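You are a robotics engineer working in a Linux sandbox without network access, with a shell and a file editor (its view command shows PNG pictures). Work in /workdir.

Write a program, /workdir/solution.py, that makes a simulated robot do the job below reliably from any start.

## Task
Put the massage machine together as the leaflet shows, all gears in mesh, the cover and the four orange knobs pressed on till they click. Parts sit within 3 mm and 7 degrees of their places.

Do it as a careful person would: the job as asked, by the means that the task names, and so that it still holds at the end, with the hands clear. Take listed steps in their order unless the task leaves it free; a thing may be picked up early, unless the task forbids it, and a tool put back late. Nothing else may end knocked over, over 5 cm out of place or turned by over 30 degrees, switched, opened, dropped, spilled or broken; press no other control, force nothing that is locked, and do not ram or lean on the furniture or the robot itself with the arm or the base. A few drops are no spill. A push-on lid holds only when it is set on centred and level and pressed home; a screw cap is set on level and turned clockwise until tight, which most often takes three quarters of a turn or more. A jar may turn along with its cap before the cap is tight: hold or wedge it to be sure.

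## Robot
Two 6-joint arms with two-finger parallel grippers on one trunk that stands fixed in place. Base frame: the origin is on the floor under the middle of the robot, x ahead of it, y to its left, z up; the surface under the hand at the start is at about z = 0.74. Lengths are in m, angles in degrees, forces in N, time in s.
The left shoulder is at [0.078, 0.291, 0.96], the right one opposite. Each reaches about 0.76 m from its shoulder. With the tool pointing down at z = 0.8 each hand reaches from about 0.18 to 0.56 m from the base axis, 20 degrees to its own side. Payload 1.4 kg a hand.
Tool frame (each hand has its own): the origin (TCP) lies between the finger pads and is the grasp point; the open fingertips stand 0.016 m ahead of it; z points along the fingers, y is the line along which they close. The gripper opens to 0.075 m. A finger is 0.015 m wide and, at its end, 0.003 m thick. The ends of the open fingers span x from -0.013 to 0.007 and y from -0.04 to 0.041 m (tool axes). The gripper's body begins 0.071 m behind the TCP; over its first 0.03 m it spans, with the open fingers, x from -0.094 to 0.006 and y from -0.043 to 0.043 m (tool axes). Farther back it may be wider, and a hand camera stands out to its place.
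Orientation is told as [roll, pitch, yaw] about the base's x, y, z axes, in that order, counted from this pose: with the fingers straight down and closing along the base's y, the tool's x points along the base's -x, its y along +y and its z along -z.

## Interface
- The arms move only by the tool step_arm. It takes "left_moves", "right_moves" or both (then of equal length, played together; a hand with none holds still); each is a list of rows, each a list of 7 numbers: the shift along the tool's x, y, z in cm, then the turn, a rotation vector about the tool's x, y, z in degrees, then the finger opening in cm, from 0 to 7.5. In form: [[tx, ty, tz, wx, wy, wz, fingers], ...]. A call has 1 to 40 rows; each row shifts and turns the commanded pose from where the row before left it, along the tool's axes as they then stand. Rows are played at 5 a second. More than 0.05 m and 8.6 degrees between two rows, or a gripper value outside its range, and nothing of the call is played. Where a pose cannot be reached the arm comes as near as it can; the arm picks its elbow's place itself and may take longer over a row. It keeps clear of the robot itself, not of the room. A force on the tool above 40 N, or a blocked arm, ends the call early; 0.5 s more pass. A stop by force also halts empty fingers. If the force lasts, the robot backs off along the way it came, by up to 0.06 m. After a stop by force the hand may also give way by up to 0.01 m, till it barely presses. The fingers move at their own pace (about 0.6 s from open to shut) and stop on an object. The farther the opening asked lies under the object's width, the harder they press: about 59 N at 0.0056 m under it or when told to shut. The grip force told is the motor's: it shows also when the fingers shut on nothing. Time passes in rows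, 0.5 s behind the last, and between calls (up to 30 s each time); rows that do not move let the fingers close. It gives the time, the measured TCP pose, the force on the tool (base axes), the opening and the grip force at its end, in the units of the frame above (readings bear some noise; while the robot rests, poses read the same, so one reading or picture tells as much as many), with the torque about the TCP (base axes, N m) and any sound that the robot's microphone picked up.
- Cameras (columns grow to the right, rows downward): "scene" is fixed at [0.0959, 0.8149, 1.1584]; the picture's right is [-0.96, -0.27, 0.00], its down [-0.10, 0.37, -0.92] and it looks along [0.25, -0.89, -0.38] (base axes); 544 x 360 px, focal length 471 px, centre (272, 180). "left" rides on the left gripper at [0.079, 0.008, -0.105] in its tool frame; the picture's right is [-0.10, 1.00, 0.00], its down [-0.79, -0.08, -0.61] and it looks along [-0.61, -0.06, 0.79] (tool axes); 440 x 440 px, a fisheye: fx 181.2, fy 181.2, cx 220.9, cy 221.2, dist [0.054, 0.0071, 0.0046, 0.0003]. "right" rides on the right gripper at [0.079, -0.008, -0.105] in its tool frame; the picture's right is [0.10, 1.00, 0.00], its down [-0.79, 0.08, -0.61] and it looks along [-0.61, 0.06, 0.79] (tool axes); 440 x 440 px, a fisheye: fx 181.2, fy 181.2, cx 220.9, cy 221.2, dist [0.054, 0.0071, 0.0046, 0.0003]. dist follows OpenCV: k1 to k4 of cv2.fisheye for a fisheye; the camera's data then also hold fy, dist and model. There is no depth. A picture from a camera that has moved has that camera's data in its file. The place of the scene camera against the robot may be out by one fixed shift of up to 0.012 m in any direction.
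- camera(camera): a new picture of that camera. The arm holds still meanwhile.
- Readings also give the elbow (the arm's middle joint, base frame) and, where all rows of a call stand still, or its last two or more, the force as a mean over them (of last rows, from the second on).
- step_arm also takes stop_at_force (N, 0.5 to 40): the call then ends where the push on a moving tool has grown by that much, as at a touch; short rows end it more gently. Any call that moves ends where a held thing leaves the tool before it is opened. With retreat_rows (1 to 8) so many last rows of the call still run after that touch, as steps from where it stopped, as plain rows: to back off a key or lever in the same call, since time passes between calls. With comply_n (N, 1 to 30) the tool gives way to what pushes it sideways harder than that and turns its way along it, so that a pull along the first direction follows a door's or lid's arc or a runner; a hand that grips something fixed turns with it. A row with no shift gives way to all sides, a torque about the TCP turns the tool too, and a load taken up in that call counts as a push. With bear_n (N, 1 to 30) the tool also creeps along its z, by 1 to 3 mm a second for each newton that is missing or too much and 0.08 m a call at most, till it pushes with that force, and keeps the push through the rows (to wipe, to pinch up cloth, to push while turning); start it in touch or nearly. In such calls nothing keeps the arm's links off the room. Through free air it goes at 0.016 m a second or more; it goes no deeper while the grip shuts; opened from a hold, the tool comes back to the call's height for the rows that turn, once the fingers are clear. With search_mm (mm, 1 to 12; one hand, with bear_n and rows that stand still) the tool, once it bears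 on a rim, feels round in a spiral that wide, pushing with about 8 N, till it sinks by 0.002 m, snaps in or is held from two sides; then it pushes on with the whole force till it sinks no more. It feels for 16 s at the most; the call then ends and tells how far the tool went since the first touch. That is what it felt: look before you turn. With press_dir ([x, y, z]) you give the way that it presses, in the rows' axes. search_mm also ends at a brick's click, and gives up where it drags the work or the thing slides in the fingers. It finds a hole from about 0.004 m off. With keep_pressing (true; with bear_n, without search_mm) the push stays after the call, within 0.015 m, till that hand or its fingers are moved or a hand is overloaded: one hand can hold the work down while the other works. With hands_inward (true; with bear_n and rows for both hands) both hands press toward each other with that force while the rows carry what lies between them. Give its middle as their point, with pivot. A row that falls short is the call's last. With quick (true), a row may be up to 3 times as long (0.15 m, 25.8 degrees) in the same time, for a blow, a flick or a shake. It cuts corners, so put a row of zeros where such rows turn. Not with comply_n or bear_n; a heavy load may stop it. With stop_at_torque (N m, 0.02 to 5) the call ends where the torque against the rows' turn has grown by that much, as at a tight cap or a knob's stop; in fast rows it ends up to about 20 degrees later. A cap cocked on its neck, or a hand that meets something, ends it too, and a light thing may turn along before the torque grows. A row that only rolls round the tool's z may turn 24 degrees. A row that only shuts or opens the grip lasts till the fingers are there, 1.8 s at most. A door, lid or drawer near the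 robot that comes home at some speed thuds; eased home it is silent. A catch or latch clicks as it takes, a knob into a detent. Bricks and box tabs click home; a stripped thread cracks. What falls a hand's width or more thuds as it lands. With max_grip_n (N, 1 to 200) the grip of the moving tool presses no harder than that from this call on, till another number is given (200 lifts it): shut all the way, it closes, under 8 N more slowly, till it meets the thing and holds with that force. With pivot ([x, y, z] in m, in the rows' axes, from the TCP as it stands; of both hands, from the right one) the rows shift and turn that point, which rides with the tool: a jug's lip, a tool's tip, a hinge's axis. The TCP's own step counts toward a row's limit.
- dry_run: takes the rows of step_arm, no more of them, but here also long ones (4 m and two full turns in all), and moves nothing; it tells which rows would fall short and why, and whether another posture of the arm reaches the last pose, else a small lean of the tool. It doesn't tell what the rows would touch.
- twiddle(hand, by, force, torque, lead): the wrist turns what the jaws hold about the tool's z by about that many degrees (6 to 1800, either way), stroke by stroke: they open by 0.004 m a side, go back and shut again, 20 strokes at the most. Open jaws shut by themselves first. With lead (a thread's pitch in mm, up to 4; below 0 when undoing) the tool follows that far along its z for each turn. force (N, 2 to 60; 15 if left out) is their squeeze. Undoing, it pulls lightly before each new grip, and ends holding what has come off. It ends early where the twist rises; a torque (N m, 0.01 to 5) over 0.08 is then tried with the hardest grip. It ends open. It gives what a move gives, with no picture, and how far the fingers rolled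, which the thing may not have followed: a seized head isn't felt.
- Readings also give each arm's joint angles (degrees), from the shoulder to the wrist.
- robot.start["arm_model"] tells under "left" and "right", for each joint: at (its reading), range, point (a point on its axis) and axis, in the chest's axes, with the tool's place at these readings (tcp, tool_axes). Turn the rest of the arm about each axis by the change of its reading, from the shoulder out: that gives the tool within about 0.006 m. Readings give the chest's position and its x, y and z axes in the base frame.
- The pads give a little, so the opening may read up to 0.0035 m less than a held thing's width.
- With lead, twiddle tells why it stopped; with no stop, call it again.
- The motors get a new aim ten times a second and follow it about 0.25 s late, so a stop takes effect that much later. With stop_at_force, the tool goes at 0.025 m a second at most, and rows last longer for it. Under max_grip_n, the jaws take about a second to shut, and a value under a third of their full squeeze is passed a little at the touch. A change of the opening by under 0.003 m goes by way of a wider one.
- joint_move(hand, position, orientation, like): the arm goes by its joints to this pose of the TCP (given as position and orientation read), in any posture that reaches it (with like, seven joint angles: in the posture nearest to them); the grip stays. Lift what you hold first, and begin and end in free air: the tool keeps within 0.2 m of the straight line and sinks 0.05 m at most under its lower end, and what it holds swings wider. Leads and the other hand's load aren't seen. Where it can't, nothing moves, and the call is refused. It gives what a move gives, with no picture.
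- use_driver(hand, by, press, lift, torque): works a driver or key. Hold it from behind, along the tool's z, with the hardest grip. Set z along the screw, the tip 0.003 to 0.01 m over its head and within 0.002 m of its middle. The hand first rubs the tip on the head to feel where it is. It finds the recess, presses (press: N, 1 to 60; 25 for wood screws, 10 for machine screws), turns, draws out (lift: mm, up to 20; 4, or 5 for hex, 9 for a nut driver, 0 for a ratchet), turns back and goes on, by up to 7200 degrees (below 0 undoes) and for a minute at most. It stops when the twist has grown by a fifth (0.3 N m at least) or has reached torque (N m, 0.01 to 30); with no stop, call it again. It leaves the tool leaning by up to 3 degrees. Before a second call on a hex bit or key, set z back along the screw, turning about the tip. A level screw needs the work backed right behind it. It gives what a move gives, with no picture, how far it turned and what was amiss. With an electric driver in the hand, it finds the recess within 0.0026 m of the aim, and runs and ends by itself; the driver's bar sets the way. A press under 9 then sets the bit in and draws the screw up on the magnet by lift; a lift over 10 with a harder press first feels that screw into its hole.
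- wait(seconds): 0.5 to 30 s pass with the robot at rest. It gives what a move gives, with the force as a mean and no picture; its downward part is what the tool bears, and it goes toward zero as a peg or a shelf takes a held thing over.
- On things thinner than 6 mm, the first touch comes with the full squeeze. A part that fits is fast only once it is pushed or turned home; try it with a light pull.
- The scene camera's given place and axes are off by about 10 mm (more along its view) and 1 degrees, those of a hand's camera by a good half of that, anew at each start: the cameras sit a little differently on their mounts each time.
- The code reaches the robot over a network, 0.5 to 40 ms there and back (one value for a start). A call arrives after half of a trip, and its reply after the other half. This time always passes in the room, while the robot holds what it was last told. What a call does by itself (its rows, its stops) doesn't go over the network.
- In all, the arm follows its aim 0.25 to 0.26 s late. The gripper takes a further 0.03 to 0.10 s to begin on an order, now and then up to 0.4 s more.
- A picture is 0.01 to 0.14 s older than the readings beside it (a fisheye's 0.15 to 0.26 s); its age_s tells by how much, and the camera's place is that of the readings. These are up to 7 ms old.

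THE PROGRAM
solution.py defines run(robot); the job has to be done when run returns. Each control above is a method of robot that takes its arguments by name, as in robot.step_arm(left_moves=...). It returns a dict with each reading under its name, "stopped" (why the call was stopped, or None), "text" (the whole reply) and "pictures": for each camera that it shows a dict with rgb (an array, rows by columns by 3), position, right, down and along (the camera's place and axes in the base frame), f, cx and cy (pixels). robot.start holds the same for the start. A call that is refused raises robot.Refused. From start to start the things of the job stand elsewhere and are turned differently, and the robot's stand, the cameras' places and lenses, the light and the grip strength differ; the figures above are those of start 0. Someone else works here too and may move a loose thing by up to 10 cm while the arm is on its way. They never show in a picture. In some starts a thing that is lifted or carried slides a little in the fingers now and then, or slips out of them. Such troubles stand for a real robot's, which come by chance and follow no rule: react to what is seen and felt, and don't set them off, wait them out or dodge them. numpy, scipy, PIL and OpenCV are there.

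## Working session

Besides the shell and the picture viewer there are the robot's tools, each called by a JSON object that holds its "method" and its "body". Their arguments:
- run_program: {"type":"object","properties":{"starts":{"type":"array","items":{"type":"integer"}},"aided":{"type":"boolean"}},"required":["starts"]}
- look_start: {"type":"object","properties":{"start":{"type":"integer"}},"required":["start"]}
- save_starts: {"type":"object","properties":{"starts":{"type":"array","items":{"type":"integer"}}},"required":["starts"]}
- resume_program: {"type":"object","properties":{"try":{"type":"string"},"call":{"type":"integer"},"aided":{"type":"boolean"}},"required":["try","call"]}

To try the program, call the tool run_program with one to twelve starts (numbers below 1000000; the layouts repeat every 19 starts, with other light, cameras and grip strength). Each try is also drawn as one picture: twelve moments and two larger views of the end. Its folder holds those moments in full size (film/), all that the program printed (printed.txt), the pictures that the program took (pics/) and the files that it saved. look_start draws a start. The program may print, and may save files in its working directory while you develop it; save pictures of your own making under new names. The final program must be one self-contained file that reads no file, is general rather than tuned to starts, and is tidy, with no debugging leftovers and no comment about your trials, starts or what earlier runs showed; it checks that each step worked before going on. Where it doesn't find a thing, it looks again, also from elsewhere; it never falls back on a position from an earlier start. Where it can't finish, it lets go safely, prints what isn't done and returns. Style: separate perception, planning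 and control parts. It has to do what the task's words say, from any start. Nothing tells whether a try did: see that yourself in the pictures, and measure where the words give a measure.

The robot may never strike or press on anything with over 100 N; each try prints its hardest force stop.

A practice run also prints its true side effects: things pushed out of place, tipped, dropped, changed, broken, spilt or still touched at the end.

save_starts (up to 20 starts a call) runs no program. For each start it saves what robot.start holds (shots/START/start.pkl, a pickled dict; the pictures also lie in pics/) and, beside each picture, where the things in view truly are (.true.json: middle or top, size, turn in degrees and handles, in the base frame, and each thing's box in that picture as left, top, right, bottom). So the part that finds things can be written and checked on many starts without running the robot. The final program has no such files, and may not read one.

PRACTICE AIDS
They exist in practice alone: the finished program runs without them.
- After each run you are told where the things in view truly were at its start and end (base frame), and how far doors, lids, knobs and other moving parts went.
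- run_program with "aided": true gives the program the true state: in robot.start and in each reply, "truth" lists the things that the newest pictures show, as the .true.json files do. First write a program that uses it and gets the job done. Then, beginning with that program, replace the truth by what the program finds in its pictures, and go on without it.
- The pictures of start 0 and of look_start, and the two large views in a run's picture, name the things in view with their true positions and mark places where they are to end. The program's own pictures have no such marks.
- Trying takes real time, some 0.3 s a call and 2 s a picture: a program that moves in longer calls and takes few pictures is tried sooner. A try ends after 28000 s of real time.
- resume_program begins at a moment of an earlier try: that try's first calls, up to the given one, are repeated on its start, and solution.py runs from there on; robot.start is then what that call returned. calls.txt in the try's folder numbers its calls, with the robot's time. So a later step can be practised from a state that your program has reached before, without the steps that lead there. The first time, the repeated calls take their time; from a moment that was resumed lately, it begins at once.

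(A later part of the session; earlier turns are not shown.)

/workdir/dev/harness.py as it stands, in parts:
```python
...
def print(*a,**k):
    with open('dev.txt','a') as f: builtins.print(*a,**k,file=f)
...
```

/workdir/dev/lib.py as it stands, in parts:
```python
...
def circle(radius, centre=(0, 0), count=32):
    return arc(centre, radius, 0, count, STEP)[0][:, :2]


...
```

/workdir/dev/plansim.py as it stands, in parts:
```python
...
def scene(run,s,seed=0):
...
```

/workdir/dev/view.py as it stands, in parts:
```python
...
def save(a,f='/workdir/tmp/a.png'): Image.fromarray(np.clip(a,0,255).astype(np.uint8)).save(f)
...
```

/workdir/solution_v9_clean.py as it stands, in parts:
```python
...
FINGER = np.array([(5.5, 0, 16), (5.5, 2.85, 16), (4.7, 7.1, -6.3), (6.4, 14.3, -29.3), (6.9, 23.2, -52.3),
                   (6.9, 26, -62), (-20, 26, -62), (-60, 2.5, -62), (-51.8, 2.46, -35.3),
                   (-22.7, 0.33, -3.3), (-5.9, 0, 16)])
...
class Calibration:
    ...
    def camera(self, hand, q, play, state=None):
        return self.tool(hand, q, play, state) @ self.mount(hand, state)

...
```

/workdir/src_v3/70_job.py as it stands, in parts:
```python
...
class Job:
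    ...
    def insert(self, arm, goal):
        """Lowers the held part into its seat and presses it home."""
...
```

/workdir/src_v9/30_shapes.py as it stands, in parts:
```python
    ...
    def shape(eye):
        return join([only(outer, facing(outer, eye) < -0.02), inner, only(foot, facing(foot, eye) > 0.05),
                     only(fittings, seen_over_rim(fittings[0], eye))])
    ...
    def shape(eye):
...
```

{"method": "run_program", "body": {"starts": [179,182,183,184,185,186,187,188,189,190,191,192]}}

```text
start 179: the program ran to its end; ended at 534 s after 364 calls; force stops 0; side effects: none; picture: runs/043_start179/film.png
truly, at the start (base frame, m): machine housing middle [0.311, -0.06, 0.765], turned -90.0 degrees; gear motor middle [0.472, -0.017, 0.76], turned -95.0 degrees; battery pack middle [0.503, -0.251, 0.757], turned 111.0 degrees; idler gear middle [0.443, 0.209, 0.75], turned -81.0 degrees; drive gear middle [0.458, 0.115, 0.761], turned -32.0 degrees; kneading disc middle [0.338, 0.125, 0.751], turned -90.0 degrees; idler gear middle [0.506, -0.322, 0.75], turned 123.0 degrees; drive gear middle [0.466, -0.174, 0.761], turned -91.0 degrees; kneading disc middle [0.227, 0.135, 0.751], turned -102.0 degrees; massage knob middle [0.238, 0.24, 0.753], turned -2.0 degrees; massage knob middle [0.19, -0.021, 0.753], turned 100.0 degrees; massage knob middle [0.281, -0.206, 0.753], turned -147.0 degrees; massage knob middle [0.21, -0.328, 0.753], turned 80.0 degrees; machine cover middle [0.348, -0.371, 0.752], turned 73.0 degrees; machine leaflet middle [0.639, 0.045, 0.873], turned -95.0 degrees
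truly, at the end (base frame, m): machine housing middle [0.31, -0.06, 0.765], turned -90.0 degrees; kneading disc middle [0.31, 0.0, 0.809], turned -93.0 degrees; kneading disc middle [0.31, -0.12, 0.809], turned 9.0 degrees; massage knob middle [0.282, -0.125, 0.819], turned 136.0 degrees; massage knob middle [0.311, 0.029, 0.819], turned 6.0 degrees; massage knob middle [0.308, -0.028, 0.819], turned 1.0 degrees; massage knob middle [0.338, -0.116, 0.819], turned 80.0 degrees; machine cover middle [0.31, -0.06, 0.798], turned 90.0 degrees; green plug middle [0.409, -0.724, 0.748], turned 1.0 degrees; black plug middle [0.493, -0.726, 0.748], turned 1.0 degrees

start 182: the program ran to its end; ended at 550 s after 370 calls; force stops 0; side effects: none; picture: runs/043_start182/film.png
truly, at the start (base frame, m): machine housing middle [0.454, -0.046, 0.765], turned -90.0 degrees; gear motor middle [0.588, -0.023, 0.76], turned -39.0 degrees; battery pack middle [0.723, -0.332, 0.757], turned 137.0 degrees; idler gear middle [0.59, 0.192, 0.75], turned -105.0 degrees; drive gear middle [0.615, 0.108, 0.761], turned -29.0 degrees; kneading disc middle [0.479, 0.175, 0.751], turned -101.0 degrees; idler gear middle [0.619, -0.3, 0.75], turned -91.0 degrees; drive gear middle [0.635, -0.114, 0.761], turned -78.0 degrees; kneading disc middle [0.37, 0.125, 0.751], turned -90.0 degrees; massage knob middle [0.33, 0.018, 0.753], turned 69.0 degrees; massage knob middle [0.317, -0.058, 0.753], turned 122.0 degrees; massage knob middle [0.372, 0.201, 0.753], turned 88.0 degrees; massage knob middle [0.335, -0.13, 0.753], turned 145.0 degrees; machine cover middle [0.46, -0.278, 0.752], turned 9.0 degrees
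truly, at the end (base frame, m): machine housing middle [0.455, -0.046, 0.765], turned -90.0 degrees; kneading disc middle [0.455, 0.014, 0.809], turned -87.0 degrees; kneading disc middle [0.454, -0.106, 0.809], turned -172.0 degrees; massage knob middle [0.426, -0.11, 0.819], turned 82.0 degrees; massage knob middle [0.456, -0.014, 0.819], turned -146.0 degrees; massage knob middle [0.453, 0.043, 0.819], turned -2.0 degrees; massage knob middle [0.482, -0.102, 0.819], turned 157.0 degrees; machine cover middle [0.455, -0.046, 0.798], turned -90.0 degrees

start 183: the program ran to its end; ended at 499 s after 347 calls; force stops 0; side effects: none; picture: runs/043_start183/film.png
truly, at the start (base frame, m): machine housing middle [0.367, -0.024, 0.765], turned -94.0 degrees; gear motor middle [0.553, 0.021, 0.76], turned 173.0 degrees; battery pack middle [0.495, -0.13, 0.757], turned -163.0 degrees; idler gear middle [0.55, 0.106, 0.75], turned 120.0 degrees; drive gear middle [0.488, 0.292, 0.761], turned -159.0 degrees; kneading disc middle [0.382, 0.176, 0.751], turned -95.0 degrees; idler gear middle [0.491, -0.198, 0.75], turned 143.0 degrees; drive gear middle [0.644, -0.268, 0.761], turned -59.0 degrees; kneading disc middle [0.251, 0.182, 0.751], turned -92.0 degrees; massage knob middle [0.394, 0.261, 0.753], turned 55.0 degrees; massage knob middle [0.525, 0.171, 0.753], turned -96.0 degrees; massage knob middle [0.222, -0.021, 0.753], turned 101.0 degrees; massage knob middle [0.224, -0.178, 0.753], turned 31.0 degrees; machine cover middle [0.347, -0.289, 0.752], turned 92.0 degrees; machine leaflet middle [0.697, 0.015, 0.873], turned -91.0 degrees
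truly, at the end (base frame, m): machine housing middle [0.367, -0.024, 0.765], turned -94.0 degrees; kneading disc middle [0.371, 0.037, 0.809], turned -93.0 degrees; kneading disc middle [0.363, -0.084, 0.809], turned 5.0 degrees; massage knob middle [0.37, 0.008, 0.819], turned -38.0 degrees; massage knob middle [0.373, 0.065, 0.819], turned 122.0 degrees; massage knob middle [0.334, -0.086, 0.819], turned -52.0 degrees; massage knob middle [0.391, -0.081, 0.819], turned 45.0 degrees; machine cover middle [0.367, -0.024, 0.798], turned 86.0 degrees; green plug middle [0.459, -0.674, 0.748], turned 1.0 degrees; black plug middle [0.543, -0.676, 0.748], turned 1.0 degrees

start 184: the program ran to its end; ended at 566 s after 370 calls; force stops 0; side effects: none; picture: runs/043_start184/film.png
truly, at the start (base frame, m): machine housing middle [0.361, -0.01, 0.765], turned -90.0 degrees; gear motor middle [0.545, 0.192, 0.76], turned 43.0 degrees; battery pack middle [0.494, -0.338, 0.757], turned -88.0 degrees; idler gear middle [0.498, -0.071, 0.75], turned 83.0 degrees; drive gear middle [0.509, 0.093, 0.761], turned -95.0 degrees; kneading disc middle [0.42, 0.329, 0.751], turned 179.0 degrees; idler gear middle [0.595, -0.289, 0.75], turned 113.0 degrees; drive gear middle [0.508, -0.163, 0.761], turned -35.0 degrees; kneading disc middle [0.257, 0.177, 0.751], turned -89.0 degrees; massage knob middle [0.339, 0.301, 0.753], turned -147.0 degrees; massage knob middle [0.382, 0.15, 0.753], turned -13.0 degrees; massage knob middle [0.226, -0.018, 0.753], turned -35.0 degrees; massage knob middle [0.248, -0.086, 0.753], turned 96.0 degrees; machine cover middle [0.324, -0.217, 0.752], turned -2.0 degrees
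truly, at the end (base frame, m): machine housing middle [0.361, -0.01, 0.765], turned -90.0 degrees; kneading disc middle [0.361, 0.051, 0.809], turned 89.0 degrees; kneading disc middle [0.36, -0.07, 0.809], turned -170.0 degrees; massage knob middle [0.362, 0.08, 0.819], turned 120.0 degrees; massage knob middle [0.361, 0.023, 0.819], turned -164.0 degrees; massage knob middle [0.332, -0.075, 0.819], turned 58.0 degrees; massage knob middle [0.388, -0.065, 0.819], turned -71.0 degrees; machine cover middle [0.361, -0.01, 0.798], turned -90.0 degrees; green plug middle [0.459, -0.674, 0.748], turned 1.0 degrees; black plug middle [0.543, -0.676, 0.748], turned 1.0 degrees

start 185: the program ran to its end; ended at 517 s after 359 calls; force stops 0; side effects: none; picture: runs/043_start185/film.png
truly, at the start (base frame, m): machine housing middle [0.405, 0.078, 0.765], turned -91.0 degrees; gear motor middle [0.518, 0.092, 0.76], turned -108.0 degrees; battery pack middle [0.574, -0.128, 0.757], turned 83.0 degrees; idler gear middle [0.585, 0.072, 0.75], turned -58.0 degrees; drive gear middle [0.579, 0.201, 0.761], turned -91.0 degrees; kneading disc middle [0.484, 0.302, 0.751], turned -178.0 degrees; idler gear middle [0.628, -0.219, 0.75], turned -59.0 degrees; drive gear middle [0.564, -0.019, 0.761], turned 174.0 degrees; kneading disc middle [0.407, 0.439, 0.751], turned 173.0 degrees; massage knob middle [0.333, 0.321, 0.753], turned 57.0 degrees; massage knob middle [0.277, 0.204, 0.753], turned -166.0 degrees; massage knob middle [0.28, 0.113, 0.753], turned 117.0 degrees; massage knob middle [0.276, 0.028, 0.753], turned 103.0 degrees; machine cover middle [0.37, -0.148, 0.752], turned -3.0 degrees
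truly, at the end (base frame, m): machine housing middle [0.405, 0.078, 0.765], turned -91.0 degrees; kneading disc middle [0.405, 0.018, 0.809], turned -174.0 degrees; kneading disc middle [0.406, 0.139, 0.809], turned -89.0 degrees; massage knob middle [0.405, 0.167, 0.819], turned -34.0 degrees; massage knob middle [0.407, 0.11, 0.819], turned 75.0 degrees; massage knob middle [0.377, 0.015, 0.819], turned -107.0 degrees; massage knob middle [0.434, 0.021, 0.819], turned -122.0 degrees; machine cover middle [0.405, 0.078, 0.798], turned 89.0 degrees; green plug middle [0.509, -0.574, 0.748], turned 1.0 degrees; black plug middle [0.593, -0.576, 0.748], turned 1.0 degrees

start 186: the program ran to its end; ended at 601 s after 383 calls; force stops 0; side effects: none; picture: runs/043_start186/film.png
truly, at the start (base frame, m): machine housing middle [0.461, -0.06, 0.765], turned -90.0 degrees; gear motor middle [0.591, -0.043, 0.76], turned 170.0 degrees; battery pack middle [0.58, -0.231, 0.757], turned -159.0 degrees; idler gear middle [0.519, 0.119, 0.75], turned 52.0 degrees; drive gear middle [0.636, 0.246, 0.761], turned -31.0 degrees; kneading disc middle [0.485, 0.243, 0.751], turned -52.0 degrees; idler gear middle [0.654, -0.216, 0.75], turned 161.0 degrees; drive gear middle [0.594, -0.141, 0.761], turned -89.0 degrees; kneading disc middle [0.355, 0.207, 0.751], turned 82.0 degrees; massage knob middle [0.32, 0.095, 0.753], turned -126.0 degrees; massage knob middle [0.429, 0.099, 0.753], turned -145.0 degrees; massage knob middle [0.339, 0.0, 0.753], turned 105.0 degrees; massage knob middle [0.329, -0.091, 0.753], turned 88.0 degrees; machine cover middle [0.415, -0.318, 0.752], turned 101.0 degrees
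truly, at the end (base frame, m): machine housing middle [0.461, -0.06, 0.765], turned -90.0 degrees; kneading disc middle [0.461, 0.001, 0.809], turned 89.0 degrees; kneading disc middle [0.461, -0.12, 0.809], turned 8.0 degrees; massage knob middle [0.461, 0.03, 0.819], turned 141.0 degrees; massage knob middle [0.433, -0.124, 0.819], turned 155.0 degrees; massage knob middle [0.489, -0.116, 0.819], turned 132.0 degrees; massage knob middle [0.46, -0.027, 0.819], turned 175.0 degrees; machine cover middle [0.461, -0.06, 0.798], turned 90.0 degrees

start 187: the program ran to its end; ended at 582 s after 373 calls; force stops 0; side effects: none; picture: runs/043_start187/film.png
truly, at the start (base frame, m): machine housing middle [0.411, 0.04, 0.765], turned -90.0 degrees; gear motor middle [0.536, 0.138, 0.76], turned 176.0 degrees; battery pack middle [0.541, -0.297, 0.757], turned -73.0 degrees; idler gear middle [0.494, 0.374, 0.75], turned -165.0 degrees; drive gear middle [0.56, -0.046, 0.761], turned 42.0 degrees; kneading disc middle [0.441, 0.26, 0.751], turned -94.0 degrees; idler gear middle [0.607, -0.179, 0.75], turned 37.0 degrees; drive gear middle [0.701, -0.226, 0.761], turned -135.0 degrees; kneading disc middle [0.32, 0.28, 0.751], turned 32.0 degrees; massage knob middle [0.286, 0.14, 0.753], turned 94.0 degrees; massage knob middle [0.277, 0.075, 0.753], turned -10.0 degrees; massage knob middle [0.285, 0.006, 0.753], turned 101.0 degrees; massage knob middle [0.29, -0.046, 0.753], turned 109.0 degrees; machine cover middle [0.384, -0.173, 0.752], turned -2.0 degrees; green plug middle [0.509, -0.624, 0.748], turned 1.0 degrees; black plug middle [0.593, -0.626, 0.748], turned 1.0 degrees
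truly, at the end (base frame, m): machine housing middle [0.411, 0.04, 0.765], turned -90.0 degrees; kneading disc middle [0.411, 0.1, 0.809], turned -89.0 degrees; kneading disc middle [0.411, -0.02, 0.809], turned 11.0 degrees; massage knob middle [0.412, 0.072, 0.819], turned 140.0 degrees; massage knob middle [0.41, 0.129, 0.819], turned 172.0 degrees; massage knob middle [0.383, -0.026, 0.819], turned -16.0 degrees; massage knob middle [0.439, -0.015, 0.819], turned -22.0 degrees; machine cover middle [0.411, 0.04, 0.798], turned -90.0 degrees; green plug middle [0.509, -0.624, 0.748], turned 1.0 degrees; black plug middle [0.593, -0.626, 0.748], turned 1.0 degrees

start 188: the program ran to its end; ended at 629 s after 394 calls; force stops 0; side effects: none; picture: runs/043_start188/film.png
truly, at the start (base frame, m): machine housing middle [0.468, -0.119, 0.765], turned -89.0 degrees; gear motor middle [0.614, 0.069, 0.76], turned -159.0 degrees; battery pack middle [0.638, -0.268, 0.757], turned -31.0 degrees; idler gear middle [0.55, 0.148, 0.75], turned 29.0 degrees; drive gear middle [0.62, -0.014, 0.761], turned 122.0 degrees; kneading disc middle [0.443, 0.213, 0.751], turned 3.0 degrees; idler gear middle [0.621, -0.399, 0.75], turned -90.0 degrees; drive gear middle [0.614, -0.108, 0.761], turned -90.0 degrees; kneading disc middle [0.38, 0.092, 0.751], turned 163.0 degrees; massage knob middle [0.517, 0.063, 0.753], turned -44.0 degrees; massage knob middle [0.341, -0.01, 0.753], turned -43.0 degrees; massage knob middle [0.328, -0.089, 0.753], turned 74.0 degrees; massage knob middle [0.325, -0.144, 0.753], turned 86.0 degrees; machine cover middle [0.44, -0.336, 0.752], turned 6.0 degrees
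truly, at the end (base frame, m): machine housing middle [0.468, -0.119, 0.765], turned -89.0 degrees; kneading disc middle [0.469, -0.179, 0.809], turned 13.0 degrees; kneading disc middle [0.467, -0.059, 0.809], turned -92.0 degrees; massage knob middle [0.497, -0.172, 0.819], turned -41.0 degrees; massage knob middle [0.442, -0.185, 0.819], turned -156.0 degrees; massage knob middle [0.466, -0.087, 0.819], turned 85.0 degrees; massage knob middle [0.468, -0.03, 0.819], turned 161.0 degrees; machine cover middle [0.468, -0.119, 0.798], turned -89.0 degrees

start 189: the program ran to its end; ended at 550 s after 378 calls; force stops 0; side effects: none; picture: runs/043_start189/film.png
truly, at the start (base frame, m): machine housing middle [0.314, -0.068, 0.765], turned 93.0 degrees; gear motor middle [0.486, -0.006, 0.76], turned -153.0 degrees; battery pack middle [0.489, -0.242, 0.757], turned -84.0 degrees; idler gear middle [0.467, 0.267, 0.75], turned -20.0 degrees; drive gear middle [0.46, 0.139, 0.761], turned 100.0 degrees; kneading disc middle [0.271, 0.135, 0.751], turned 72.0 degrees; idler gear middle [0.477, -0.31, 0.75], turned 46.0 degrees; drive gear middle [0.458, -0.114, 0.761], turned -68.0 degrees; kneading disc middle [0.221, 0.312, 0.751], turned 76.0 degrees; massage knob middle [0.378, 0.257, 0.753], turned 94.0 degrees; massage knob middle [0.174, -0.057, 0.753], turned 94.0 degrees; massage knob middle [0.183, -0.191, 0.753], turned -65.0 degrees; massage knob middle [0.369, 0.113, 0.753], turned 171.0 degrees; machine cover middle [0.298, -0.328, 0.752], turned -5.0 degrees; machine leaflet middle [0.652, -0.034, 0.873], turned -87.0 degrees
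truly, at the end (base frame, m): machine housing middle [0.314, -0.068, 0.765], turned 93.0 degrees; kneading disc middle [0.317, -0.128, 0.809], turned 93.0 degrees; kneading disc middle [0.311, -0.008, 0.809], turned 10.0 degrees; massage knob middle [0.283, -0.013, 0.819], turned -51.0 degrees; massage knob middle [0.318, -0.157, 0.819], turned -170.0 degrees; massage knob middle [0.339, -0.003, 0.819], turned -46.0 degrees; massage knob middle [0.316, -0.1, 0.819], turned 83.0 degrees; machine cover middle [0.314, -0.068, 0.798], turned -88.0 degrees; green plug middle [0.409, -0.674, 0.748], turned 1.0 degrees; black plug middle [0.493, -0.676, 0.748], turned 1.0 degrees

start 190: the program ran to its end; ended at 551 s after 358 calls; force stops 0; side effects: none; picture: runs/043_start190/film.png
truly, at the start (base frame, m): machine housing middle [0.361, 0.04, 0.765], turned -90.0 degrees; gear motor middle [0.522, -0.121, 0.76], turned 42.0 degrees; battery pack middle [0.498, -0.192, 0.757], turned 132.0 degrees; idler gear middle [0.561, 0.234, 0.75], turned -72.0 degrees; drive gear middle [0.439, 0.347, 0.761], turned -103.0 degrees; kneading disc middle [0.424, 0.213, 0.751], turned -93.0 degrees; idler gear middle [0.688, -0.164, 0.75], turned -64.0 degrees; drive gear middle [0.517, 0.023, 0.761], turned -70.0 degrees; kneading disc middle [0.294, 0.309, 0.751], turned 76.0 degrees; massage knob middle [0.233, 0.223, 0.753], turned 96.0 degrees; massage knob middle [0.247, 0.153, 0.753], turned 87.0 degrees; massage knob middle [0.216, -0.078, 0.753], turned 108.0 degrees; massage knob middle [0.428, -0.14, 0.753], turned 3.0 degrees; machine cover middle [0.302, -0.236, 0.752], turned 100.0 degrees; machine leaflet middle [0.71, 0.09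, 0.873], turned -92.0 degrees
truly, at the end (base frame, m): machine housing middle [0.361, 0.04, 0.765], turned -90.0 degrees; kneading disc middle [0.361, -0.02, 0.809], turned -171.0 degrees; kneading disc middle [0.361, 0.1, 0.809], turned 89.0 degrees; massage knob middle [0.362, 0.128, 0.819], turned -70.0 degrees; massage knob middle [0.333, -0.024, 0.819], turned 31.0 degrees; massage knob middle [0.389, -0.016, 0.819], turned 138.0 degrees; massage knob middle [0.361, 0.071, 0.819], turned 12.0 degrees; machine cover middle [0.361, 0.04, 0.798], turned 90.0 degrees; green plug middle [0.459, -0.624, 0.748], turned 1.0 degrees; black plug middle [0.543, -0.626, 0.748], turned 1.0 degrees

start 191: the program ran to its end; ended at 554 s after 359 calls; force stops 0; side effects: none; picture: runs/043_start191/film.png
truly, at the start (base frame, m): machine housing middle [0.455, 0.02, 0.765], turned -90.0 degrees; gear motor middle [0.435, 0.348, 0.76], turned -136.0 degrees; battery pack middle [0.603, -0.156, 0.757], turned -115.0 degrees; idler gear middle [0.576, 0.36, 0.75], turned -84.0 degrees; drive gear middle [0.588, 0.142, 0.761], turned -94.0 degrees; kneading disc middle [0.519, 0.254, 0.751], turned -87.0 degrees; idler gear middle [0.654, -0.265, 0.75], turned -45.0 degrees; drive gear middle [0.587, -0.025, 0.761], turned -91.0 degrees; kneading disc middle [0.405, 0.221, 0.751], turned -99.0 degrees; massage knob middle [0.324, 0.098, 0.753], turned -166.0 degrees; massage knob middle [0.581, 0.073, 0.753], turned 4.0 degrees; massage knob middle [0.309, 0.042, 0.753], turned 154.0 degrees; massage knob middle [0.331, -0.05, 0.753], turned 100.0 degrees; machine cover middle [0.432, -0.221, 0.752], turned 166.0 degrees
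truly, at the end (base frame, m): machine housing middle [0.455, 0.02, 0.765], turned -90.0 degrees; kneading disc middle [0.455, -0.041, 0.809], turned -172.0 degrees; kneading disc middle [0.455, 0.081, 0.809], turned -89.0 degrees; massage knob middle [0.427, -0.045, 0.819], turned -165.0 degrees; massage knob middle [0.483, -0.036, 0.819], turned 48.0 degrees; massage knob middle [0.456, 0.052, 0.819], turned -146.0 degrees; massage knob middle [0.455, 0.109, 0.819], turned 162.0 degrees; machine cover middle [0.455, 0.02, 0.798], turned 90.0 degrees; green plug middle [0.559, -0.624, 0.748], turned 1.0 degrees

start 192: the program ran to its end; ended at 673 s after 418 calls; force stops 0; side effects: none; picture: runs/043_start192/film.png
truly, at the start (base frame, m): machine housing middle [0.464, -0.048, 0.765], turned -90.0 degrees; gear motor middle [0.588, 0.016, 0.76], turned -130.0 degrees; battery pack middle [0.586, -0.286, 0.757], turned -75.0 degrees; idler gear middle [0.473, 0.248, 0.75], turned 174.0 degrees; drive gear middle [0.604, 0.203, 0.761], turned -63.0 degrees; kneading disc middle [0.488, 0.125, 0.751], turned -90.0 degrees; idler gear middle [0.656, -0.302, 0.75], turned -56.0 degrees; drive gear middle [0.638, -0.111, 0.761], turned 67.0 degrees; kneading disc middle [0.364, 0.248, 0.751], turned 99.0 degrees; massage knob middle [0.328, 0.031, 0.753], turned -59.0 degrees; massage knob middle [0.331, -0.086, 0.753], turned -91.0 degrees; massage knob middle [0.428, -0.243, 0.753], turned -54.0 degrees; massage knob middle [0.413, 0.113, 0.753], turned -169.0 degrees; machine cover middle [0.423, -0.374, 0.752], turned 5.0 degrees
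truly, at the end (base frame, m): machine housing middle [0.464, -0.048, 0.765], turned -90.0 degrees; kneading disc middle [0.464, -0.109, 0.809], turned -170.0 degrees; kneading disc middle [0.464, 0.012, 0.809], turned 91.0 degrees; massage knob middle [0.464, -0.017, 0.819], turned 31.0 degrees; massage knob middle [0.492, -0.103, 0.819], turned -61.0 degrees; massage knob middle [0.436, -0.114, 0.819], turned -37.0 degrees; massage knob middle [0.463, 0.04, 0.819], turned 55.0 degrees; machine cover middle [0.464, -0.048, 0.798], turned 91.0 degrees
```

```bash
cd /workdir; python dev/sum.py 43 2>&1 | cut -c1-330; grep -E "Trying|Stopped|Could not" runs/043_start*/dev.txt | cut -c1-150; grep -h "at grasp" runs/04[13]_start*/dev.txt | awk '{z=$NF; if (z>4) print}' | head -20
```

```text
179:  batR0w:bwbw? motR0:b? idlR0:b? idlL10:b? knoL0*:lg driL0:b? driR0:b? covR0:nn!b disR0:b? disL0:b?l knoR0:bp! knoL0:bp! knoL0:!b knoR-8:gbp! houR0*: houR0*:
182:  batR50*: batR30w:bn? motR30:b? idlR20:b? idlL20:b? driL30:b? driR30:bn? covR10:nn!b disL10:b? disR20:b? knoR10:bp! knoL10:bp! knoR10:bp! knoR10:bp! houR10*: houR0*:
183:  batR0w:bw? motR30:b? idlR0:b? idlL0:b? driL0:b? driR30:b? covR0:nn!b disL0:b? disL10:b? knoL0:bp! knoL0:!b knoR-8:gbp! knoL-4:lg!b houL0*: houR0*:
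184:  batR0w:b? motL20:b? idlR0:b? idlR20:b? knoL20*:lg driR0:b? driL20:b? covR0:nnb!w disL0:b? disL10:b? knoL0:bp! knoL0:bp! knoL10:bp! knoR10:lgbp! houL0*: houR0*:
185:  batR20w:bwbwb? motL10:b? idlR20:b? idlL30:b? driL20:b? driL30:b? covL20:n!b disL0:b? disL0:b? knoL0:bp! knoL0:!b knoL10:bp! knoL10:bp! houL0*: houL0*:
186:  batR0w:b? motR30:gb? idlL20:b? idlR30:b? driR20:gb? driL30:b? covR10:nn!b disL0: [the disc slipped out of the fingers.] disR30:b? disL0:b? knoL10:bp! knoR10:bp! knoR10:bwp! knoR20:g!b houR10*: houR0*:
187:  batR10w:b? motL0:b? idlL0:bw? idlR20:b? driR20:b? driR40*: driR0:b? covR10:nn!b disL0:b? disL0:b? knoL0:bp! knoL0:!b knoR10:bp! knoR10:bp! houL0*: houL0*:
188:  batR30*: batR0w:b? motL30:b? idlL30:b? idlR30:b? driR30:gb? driL40*: driR0:b? covR0:nn!b disR10:b? disL0*: disR0:b? knoR0:bp! knoR10:bp! knoR10:bp! knoR30:bp! houR0*: houR0*:
189:  batR10w:bwb? motR20:b? idlR0:b? idlL0:b? knoR-4*:lg driR0:b?l driL0:b? covR0:nn!b disR10:b? disL0:b? knoR0:bp! knoL10:bp! knoL0:bp! knoL-8:lg!b houR20*: houR0*:
190:  batR0w:b? motR0:b? idlL0:b? idlR50*: idlR0:b? driL0:b? driL20:b? covR0:nn!b disL0:b? disL0:b?l knoL10:lgbp! knoL10:bp! knoL0:bp! knoR-8:!b houL0*: houR0*:
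191:  batR30w:bb? motL10:bw? idlL0:b? idlR40*: idlL10:b? driL20:b? driR30:gb? covR20:nn!b disL0:b? disL20:b? knoL0:bp! knoL0:!b knoL10:bp! knoL20:bp! houL0*: houL10*:
192:  batR10w:bw? motL40*: [the motor was not gripped.] motL40*:g motR10:b? idlL20:b? idlR30:b? driL20:b? driR40*: driR0:b? covR10:nn!b disL10:b? disL30*: disR0:b? knoR10:bp! knoL10:!b knoR10:bp! knoR10:bp! houR10*: houR0*:
runs/043_start186/dev.txt:Trying again, because the disc slipped out of the fingers.
runs/043_start192/dev.txt:Trying again, because the motor was not gripped.
  #39 at grasp [-2.1 -0.7] z 4.4
```

```bash
cd /workdir; cat > solution.py <<'E'
def run(robot):
    def show(r):
        print({k[6:]: r[k] for k in ("right_position", "right_orientation", "right_wrist_force", "right_torque", "right_grip_width")}, r.get("stopped"))
    show(robot.start)
    robot.camera(camera="scene")
    robot.camera(camera="right")
    for dz in (-1.0, -1.0, -1.0, 1.0, 1.0, 1.0):
        show(robot.step_arm(right_moves=[[0, 0, dz / 2, 0, 0, 0, 4.86]] * 2 + [[0, 0, 0, 0, 0, 0, 4.86]] * 2))
E
```

```text
(no output)
```

{"method": "resume_program", "body": {"try": "042_start179", "call": 306}}

```text
start 179: the program ran to its end; ended at 434 s after 8 calls; force stops 0; side effects: km cover is still touched; picture: runs/044_start179/film.png
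truly, at the start (base frame, m): machine housing middle [0.311, -0.06, 0.765], turned -90.0 degrees; gear motor middle [0.472, -0.017, 0.76], turned -95.0 degrees; battery pack middle [0.503, -0.251, 0.757], turned 111.0 degrees; idler gear middle [0.443, 0.209, 0.75], turned -81.0 degrees; drive gear middle [0.458, 0.115, 0.761], turned -32.0 degrees; kneading disc middle [0.338, 0.125, 0.751], turned -90.0 degrees; idler gear middle [0.506, -0.322, 0.75], turned 123.0 degrees; drive gear middle [0.466, -0.174, 0.761], turned -91.0 degrees; kneading disc middle [0.227, 0.135, 0.751], turned -102.0 degrees; massage knob middle [0.238, 0.24, 0.753], turned -2.0 degrees; massage knob middle [0.19, -0.021, 0.753], turned 100.0 degrees; massage knob middle [0.281, -0.206, 0.753], turned -147.0 degrees; massage knob middle [0.21, -0.328, 0.753], turned 80.0 degrees; machine cover middle [0.348, -0.371, 0.752], turned 73.0 degrees; machine leaflet middle [0.639, 0.045, 0.873], turned -95.0 degrees
truly, at the end (base frame, m): machine housing middle [0.341, -0.057, 0.765], turned -92.0 degrees; gear motor middle [0.369, -0.043, 0.767], turned 141.0 degrees; battery pack middle [0.298, -0.055, 0.764], turned 88.0 degrees; idler gear middle [0.341, -0.072, 0.777], turned -123.0 degrees; drive gear middle [0.344, 0.003, 0.788], turned -93.0 degrees; kneading disc middle [0.343, 0.003, 0.809], turned -93.0 degrees; idler gear middle [0.341, -0.042, 0.777], turned 105.0 degrees; drive gear middle [0.338, -0.117, 0.788], turned -84.0 degrees; kneading disc middle [0.338, -0.117, 0.809], turned -173.0 degrees; massage knob middle [0.345, 0.032, 0.819], turned -156.0 degrees; massage knob middle [0.19, -0.021, 0.753], turned 100.0 degrees; massage knob middle [0.342, -0.025,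 0.819], turned 14.0 degrees; massage knob middle [0.366, -0.114, 0.819], turned 63.0 degrees; machine cover middle [0.341, -0.057, 0.798], turned 87.0 degrees; machine leaflet middle [0.639, 0.045, 0.873], turned -95.0 degrees
{'position': [0.1876, -0.0121, 0.7731], 'orientation': [0.9, 8.2, -6.9], 'wrist_force': [-3.2, -2.7, 13.3], 'torque': [-0.37, -1.33, -0.18], 'grip_width': 0.0486} None
{'position': [0.1881, -0.0123, 0.7741], 'orientation': [0.8, 8.3, -7.0], 'wrist_force': [-1.4, -1.3, 8.3], 'torque': [-0.25, -0.83, -0.15], 'grip_width': 0.0486} None
{'position': [0.1877, -0.014, 0.7748], 'orientation': [0.6, 8.4, -6.7], 'wrist_force': [-2.7, -1.0, 1.8], 'torque': [-0.07, -0.36, -0.12], 'grip_width': 0.0486} None
{'position': [0.1862, -0.0185, 0.7773], 'orientation': [-0.4, 9.2, -6.7], 'wrist_force': [-1.0, -0.3, -2.8], 'torque': [-0.01, -0.13, -0.03], 'grip_width': 0.0486} None
{'position': [0.1868, -0.0165, 0.7762], 'orientation': [0.1, 9.0, -6.6], 'wrist_force': [-1.8, -1.6, 0.6], 'torque': [-0.11, -0.06, 0.0], 'grip_width': 0.0486} None
{'position': [0.1864, -0.0152, 0.7746], 'orientation': [0.3, 8.9, -6.5], 'wrist_force': [-0.6, -2.4, 7.3], 'torque': [-0.19, -0.65, -0.05], 'grip_width': 0.0486} None
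{'position': [0.1865, -0.0145, 0.774], 'orientation': [0.3, 8.8, -6.7], 'wrist_force': [-0.9, -2.6, 12.4], 'torque': [-0.41, -1.13, -0.12], 'grip_width': 0.0486} None
```

```bash
cd /workdir; cp solution_v9_clean.py solution.py
grep -n -A4 "^FINGER" src/*.py; grep -n "FINGER" src/*.py; cat tmp/s3.py | head -40; cat dev/movesim.py
```

```text
src/30_shapes.py:4:FINGER = np.array([(5.5, 0, 16), (5.5, 2.85, 16), (4.7, 7.1, -6.3), (6.4, 14.3, -29.3), (6.9, 23.2, -52.3),
src/30_shapes.py-5-                   (6.9, 26, -62), (-20, 26, -62), (-60, 2.5, -62), (-51.8, 2.46, -35.3),
src/30_shapes.py-6-                   (-22.7, 0.33, -3.3), (-5.9, 0, 16)])
src/30_shapes.py-7-MOTOR_RING = (-15.1, 27.8)
src/30_shapes.py-8-POSTS = (-60.15, -15.05, 15.05, 60.15)
src/30_shapes.py:4:FINGER = np.array([(5.5, 0, 16), (5.5, 2.85, 16), (4.7, 7.1, -6.3), (6.4, 14.3, -29.3), (6.9, 23.2, -52.3),
src/30_shapes.py:23:        finger = (FINGER + (0, opening / 2, 0)) * (1, s, 1)
src/50_planning.py:96:    edges = np.linspace(FINGER, np.roll(FINGER, -1, 0), 8, endpoint=False).reshape(-1, 3)
import sys;sys.path.insert(0,'/workdir/dev')
from stock import *
import glob,re
def reading(r,h):
    return pose(Rotation.from_euler("xyz", r[h+"_orientation"], degrees=True).as_matrix()@DOWN,np.array(r[h+'_position'])*1e3)
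def one(f):
    run,s=map(int,re.findall(r'\d+',f)[:2])
    try: L,N=loadrun(run,s)
    except Exception: return []
    out=[]
    for n,nx in zip(N,N[1:]):
        h=n['hand']
        if 'tool' not in n or n['tool'][2,3]>830: continue
        ref=[i for i in range(n['call'],0,-1) if h+'_position' in L[i][2]][0]
        corr=n['tool']@inv(reading(L[ref][2],h))
        top=53 if any(k=='cover' for k,_ in n['mounted']) else 50
        for c in range(n['call'],nx['call']):
            r=L[c][2]
            if h+'_position' not in r or h+'_moves' not in L[c][1] or 'bear_n' in L[c][1]: continue
            T=corr@reading(r,h);w=r[h+'_grip_width']*1e3
            if np.linalg.norm((T-n['tool'])[:3,3])>45: continue
            X=apply(inv(T)@n['housing'],Prism(oblong(110,75,14.5,(80,60)),0,0).at(top))
            X[:,1]=np.abs(X[:,1])-w/2
            X=X[(X[:,0]>-100)&(X[:,0]<14)&(X[:,1]<30)&(X[:,1]>-3)&(X[:,2]<8)]
            if len(X): out.append((run,s,c,r[h+'_wrist_force'][2],n['load'] is not None,X))
    return out
from multiprocessing import Pool
fs=[f for f in sorted(glob.glob('runs/0[23][0-9]_start*/log.pkl')) if int(f[5:8]) in (21,22,23,24,25,28,30,36,33)]
with Pool(2) as p: R=sum(p.map(one,fs,1),[])
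pickle.dump(R,open('tmp/s3.pkl','wb'));print(len(fs),len(R))
"""movesim.py what first last : plan feasibility after the other person has moved the housing / a part"""
import sys;sys.path.insert(0,'/workdir/dev')
from plansim import *
def foot(kind,place):
    o=HOUSING_BOX.outline if kind is None else (kind.solid.prisms[0].outline)
    o=cv2.convexHull(np.float32(o))[:,0]
    o=np.vstack([np.linspace(a,b,2+int(np.linalg.norm(a-b)/4),endpoint=False) for a,b in zip(o,np.roll(o,-1,0))])
    return np.float32(apply(place,np.c_[o,np.zeros(len(o))])[:,:2])
def apart(a,b):
    d=np.linalg.norm(a[:,None]-b,axis=-1).min()
    inside=cv2.pointPolygonTest(a,tuple(map(float,b[0])),False)>0 or cv2.pointPolygonTest(b,tuple(map(float,a[0])),False)>0
    return -d if inside else d
def moved(what,k):
    r=np.random.default_rng(k)
    while True:
        run,s=ALL[r.integers(19)];run=23 if s==9 else run;sc=scene(run,s,k+1)
        things=[(None,sc.housing)]+[(p.kind,p.place) for p in sc.loose]
        i=0 if what=='h' else r.integers(1,len(things))
        for _ in range(30):
            a=r.uniform(0,6.283);d=r.uniform(40,100)*np.array([np.cos(a),np.sin(a)])
            new=shift(*d)@things[i][1];f=foot(things[i][0],new)
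            gaps=[apart(f,foot(*t)) for j,t in enumerate(things) if j!=i]
            L=apply(inv(sc.leaflet),np.c_[f,np.zeros(len(f))])
            if min(gaps)>12 and f[:,0].min()>195 and f[:,0].max()<740 and np.abs(f[:,1]).max()<500 and not ((L[:,0]>-12)&(np.abs(L[:,1])<222)).any(): break
        else: continue
        if i==0: sc.calibration.state[72:74]+=d
        else: sc.loose[i-1].place=new
        sc.footing=[pt[:2] for p in sc.loose for pt in np.vstack(p.hulls())]
        return sc,(s,'housing' if i==0 else things[i][0].name,new[:2,3].round().tolist(),round(float(min(gaps))))
def body_ok(pl,plan):
    P=hand_points(plan.grip.wide)[:-18]
    for T in pl.outline(plan):
        q=pl.calibration.joints(plan.hand,T)
        if joint_room(q)<0: return False
        X=apply(forward(plan.hand,q),P)
        if np.hypot(np.maximum(X[:,0]-160,0),X[:,2]-np.clip(X[:,2],800,860)).min()<5: return False
    return True
class FakeHands:
    def __init__(s,job): s.job=job
    def slide(s,p):
        j=s.job;j.out.append(f"SLIDE{(p.stops[0]-j.scene.housing)[:2,3].round()}{p.hand[0].upper()}{p.lean/DEG:.0f}@{p.grip.at}h{wrap(p.heading)/DEG:.0f}({p.cost:.1f})")
        j.scene.calibration.set_housing(p.stops[0])
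class Checked(FakeJob):
    home=None
    def __init__(s,sc): FakeJob.__init__(s,sc);s.hands=FakeHands(s)
    def choose(s,plans,kind):
        for p in sorted(plans,key=lambda p:p.cost):
            if body_ok(s.planner,p): return p
        raise Unreached(kind.name+str([p.place[:2,3].round() for p in s.scene.loose if p.kind is kind]))
    def fetch(s,kind,make):
        FakeJob.fetch(s,kind,lambda:[s.choose(make(),kind)])
def msim(what,k):
    sc,tag=moved(what,k);j=Checked(sc);t=time.time()
    try:
        for seats in j.steps:
            if seats[0].kind in (DRIVE,COVER):
                j.clear_the_way()
            for seat in seats: j.fill(seat)
    except Lost as e: j.out.append('FAIL '+str(e).replace('array','')+' H'+str(sc.housing[:2,3].round()))
    print(what,k,tag,' '.join(j.out),'%.0fs'%(time.time()-t),flush=True)
if __name__=='__main__':
    from multiprocessing import Pool
    ks=range(int(sys.argv[2]),int(sys.argv[3])) if len(sys.argv)==4 and ',' not in sys.argv[2] else [int(a) for a in sys.argv[2].split(',') if a]
    with Pool(2) as pool: pool.starmap(msim,[(w,k) for w in sys.argv[1] for k in ks],1)
```

```bash
cd /workdir; export OMP_NUM_THREADS=1 OPENBLAS_NUM_THREADS=1; sed -i 's/in (21,22,23,24,25,28,30,36,33)\]/in (21,22,23,24,25,28,30,36,33,38,39,40,41,43)]/; s/0\[23\]\[0-9\]_start/0[234][0-9]_start/' tmp/s3.py; timeout 550 python tmp/s3.py; cat > tmp/s4.py <<'E'
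import sys;sys.path.insert(0,'/workdir/dev')
from view import *
R=pickle.load(open('/workdir/tmp/s3.pkl','rb'))
im=np.full((700,1000,3),255,np.uint8)
def P(x,z): return (int((20-x)*8),int((z+68)*8))
for hi in (0,1):
  for run,s,c,f,load,X in R:
    if load or (f>7)!=hi: continue
    X=X[(X[:,1]<3)&(X[:,1]>-1)]
    for x,y,z in X: cv2.circle(im,P(x,z),3 if hi else 1,(255,0,0) if hi else (0,120,0),-1)
cv2.polylines(im,[np.array([P(x,z) for x,y,z in FINGER])],True,(0,0,255),1)
cv2.polylines(im,[np.array([P(-5.9,16),P(-94,-62)])],False,(0,0,0),1)
for x,z in ((-70,-34.7),(-92,-54.5)): cv2.circle(im,P(x,z),7,(255,0,255),2)
for x in range(-100,20,20): cv2.putText(im,str(x),(P(x,0)[0],690),0,.5,(0,0,0))
for z in range(-60,20,20): cv2.putText(im,str(z),(2,P(0,z)[1]),0,.5,(0,0,0))
save(im)
E
python tmp/s4.py
```

```text
152 1835
```

View /workdir/tmp/a.png

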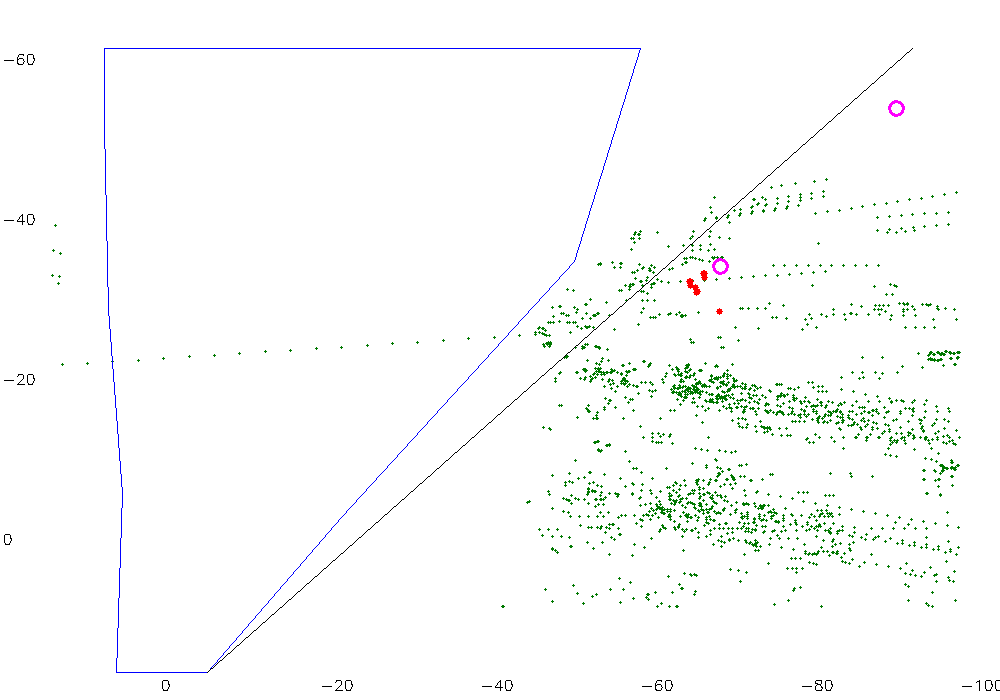

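```bash
cd /workdir; grep -n -A4 "^COVER = " src/35_finding.py; sed -n 12,32p src/30_shapes.py; ls runs/044_start179/pics; python - <<'E'
import numpy as np,cv2,glob
from PIL import Image
f=sorted(glob.glob('/workdir/runs/044_start179/pics/*scene.png'))[-1]
a=np.array(Image.open(f).convert('RGB'))[130:260,200:370]
b=np.array(Image.open('/workdir/runs/039_start1/film/11_799s.png').convert('RGB'));print(b.shape)
h,w=b.shape[:2];b=b[int(h*.25):int(h*.75),int(w*.34):int(w*.72)]
a=cv2.resize(a,None,fx=4,fy=4,interpolation=cv2.INTER_CUBIC);b=cv2.resize(b,None,fx=520/b.shape[0],fy=520/b.shape[0],interpolation=cv2.INTER_CUBIC)
Image.fromarray(np.clip(np.hstack([a,b[:520]])*1.5,0,255).astype(np.uint8)).save('/workdir/tmp/a.png')
E
```

```text
144:COVER = Kind("cover", 1, Solid(Prism(oblong(110, 75, 14.3, (24, 36)), 6.3, 9.6),
145-                               Prism(oblong(10.5, 49.6, 1.6, (24, 6)), 9.6, 24.3),
146-                               marks=[arc((s * 60.15, 0), 12.3, 9.6, 28, STEP) for s in (1, -1)]),
147-             period=180 * DEG, spot=None, level=9, shrink=0.006, usual=0.69)
148-DISC = Kind("disc", 2, Solid(Prism(circle(43.1, count=80), 0, 6, DARK), Prism(circle(11.25), 6, 21.7, DARK),
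    along = unit(np.array([-0.61, -0.0612 * SIDE[hand], 0.79]))
    right = np.array([-0.1 * SIDE[hand], 0.995, 0])
    right = unit(right - along * (right @ along))
    return pose(np.c_[right, np.cross(along, right), along], (79, 8 * SIDE[hand], -105.2))


def gripper_outlines(opening):
    """Polygons in the tool's axes that cover the gripper in its own camera's picture."""
    outlines = [np.array([(7, -44, -60), (7, 44, -60), (-12, 50, -110), (-12, 34, -200),
                          (-12, -34, -200), (-12, -50, -110)], float)]
    for s in (1, -1):
        finger = (FINGER + (0, opening / 2, 0)) * (1, s, 1)
        outlines += [finger, np.vstack([finger[:6], (6.9, s * (opening / 2 + 1), -62)])]
    return outlines


def fingers_shape(opening):
    edges = (((5.5, 3.15, 14), (4.7, 7.1, -6.3), 7), ((4.7, 7.6, -8.3), (6.4, 14.3, -29.3), 8),
             ((6.4, 14.3, -29.3), (6.9, 23.2, -52.3), 10), ((5.5, 0.5, 16), (5.5, 1.1, 16), 3),
             ((-4.9, 0, 16), (3.5, 0, 16), 3), ((-22.7, 0.33, -3.3), (-6.9, 0, 15), 8),
             ((-51.8, 2.46, -35.3), (-22.7, 0.33, -3.3), 10))
346_scene.json
346_scene.png
347_right.json
347_right.png
(400, 640, 3)
```

View /workdir/tmp/a.png

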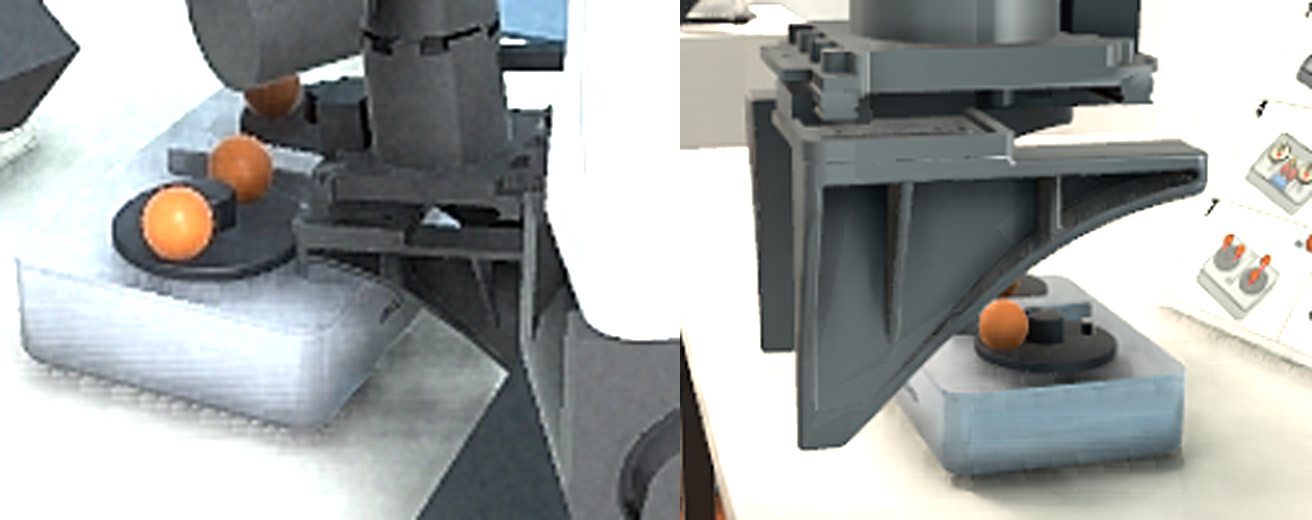

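```bash
cd /workdir; cmp solution.py solution_v9_clean.py && echo same; wc -l solution.py; ls; ls runs | tail -5
```

```text
same
2476 solution.py
build.sh
dev
pics
runs
shots
solution.py
solution_v7_clean.py
solution_v8_clean.py
solution_v9_clean.py
src
src_v1
src_v2
src_v3
src_v4
src_v5
src_v6
src_v7
src_v8
src_v9
start0
tmp
043_start189
043_start190
043_start191
043_start192
044_start179
```

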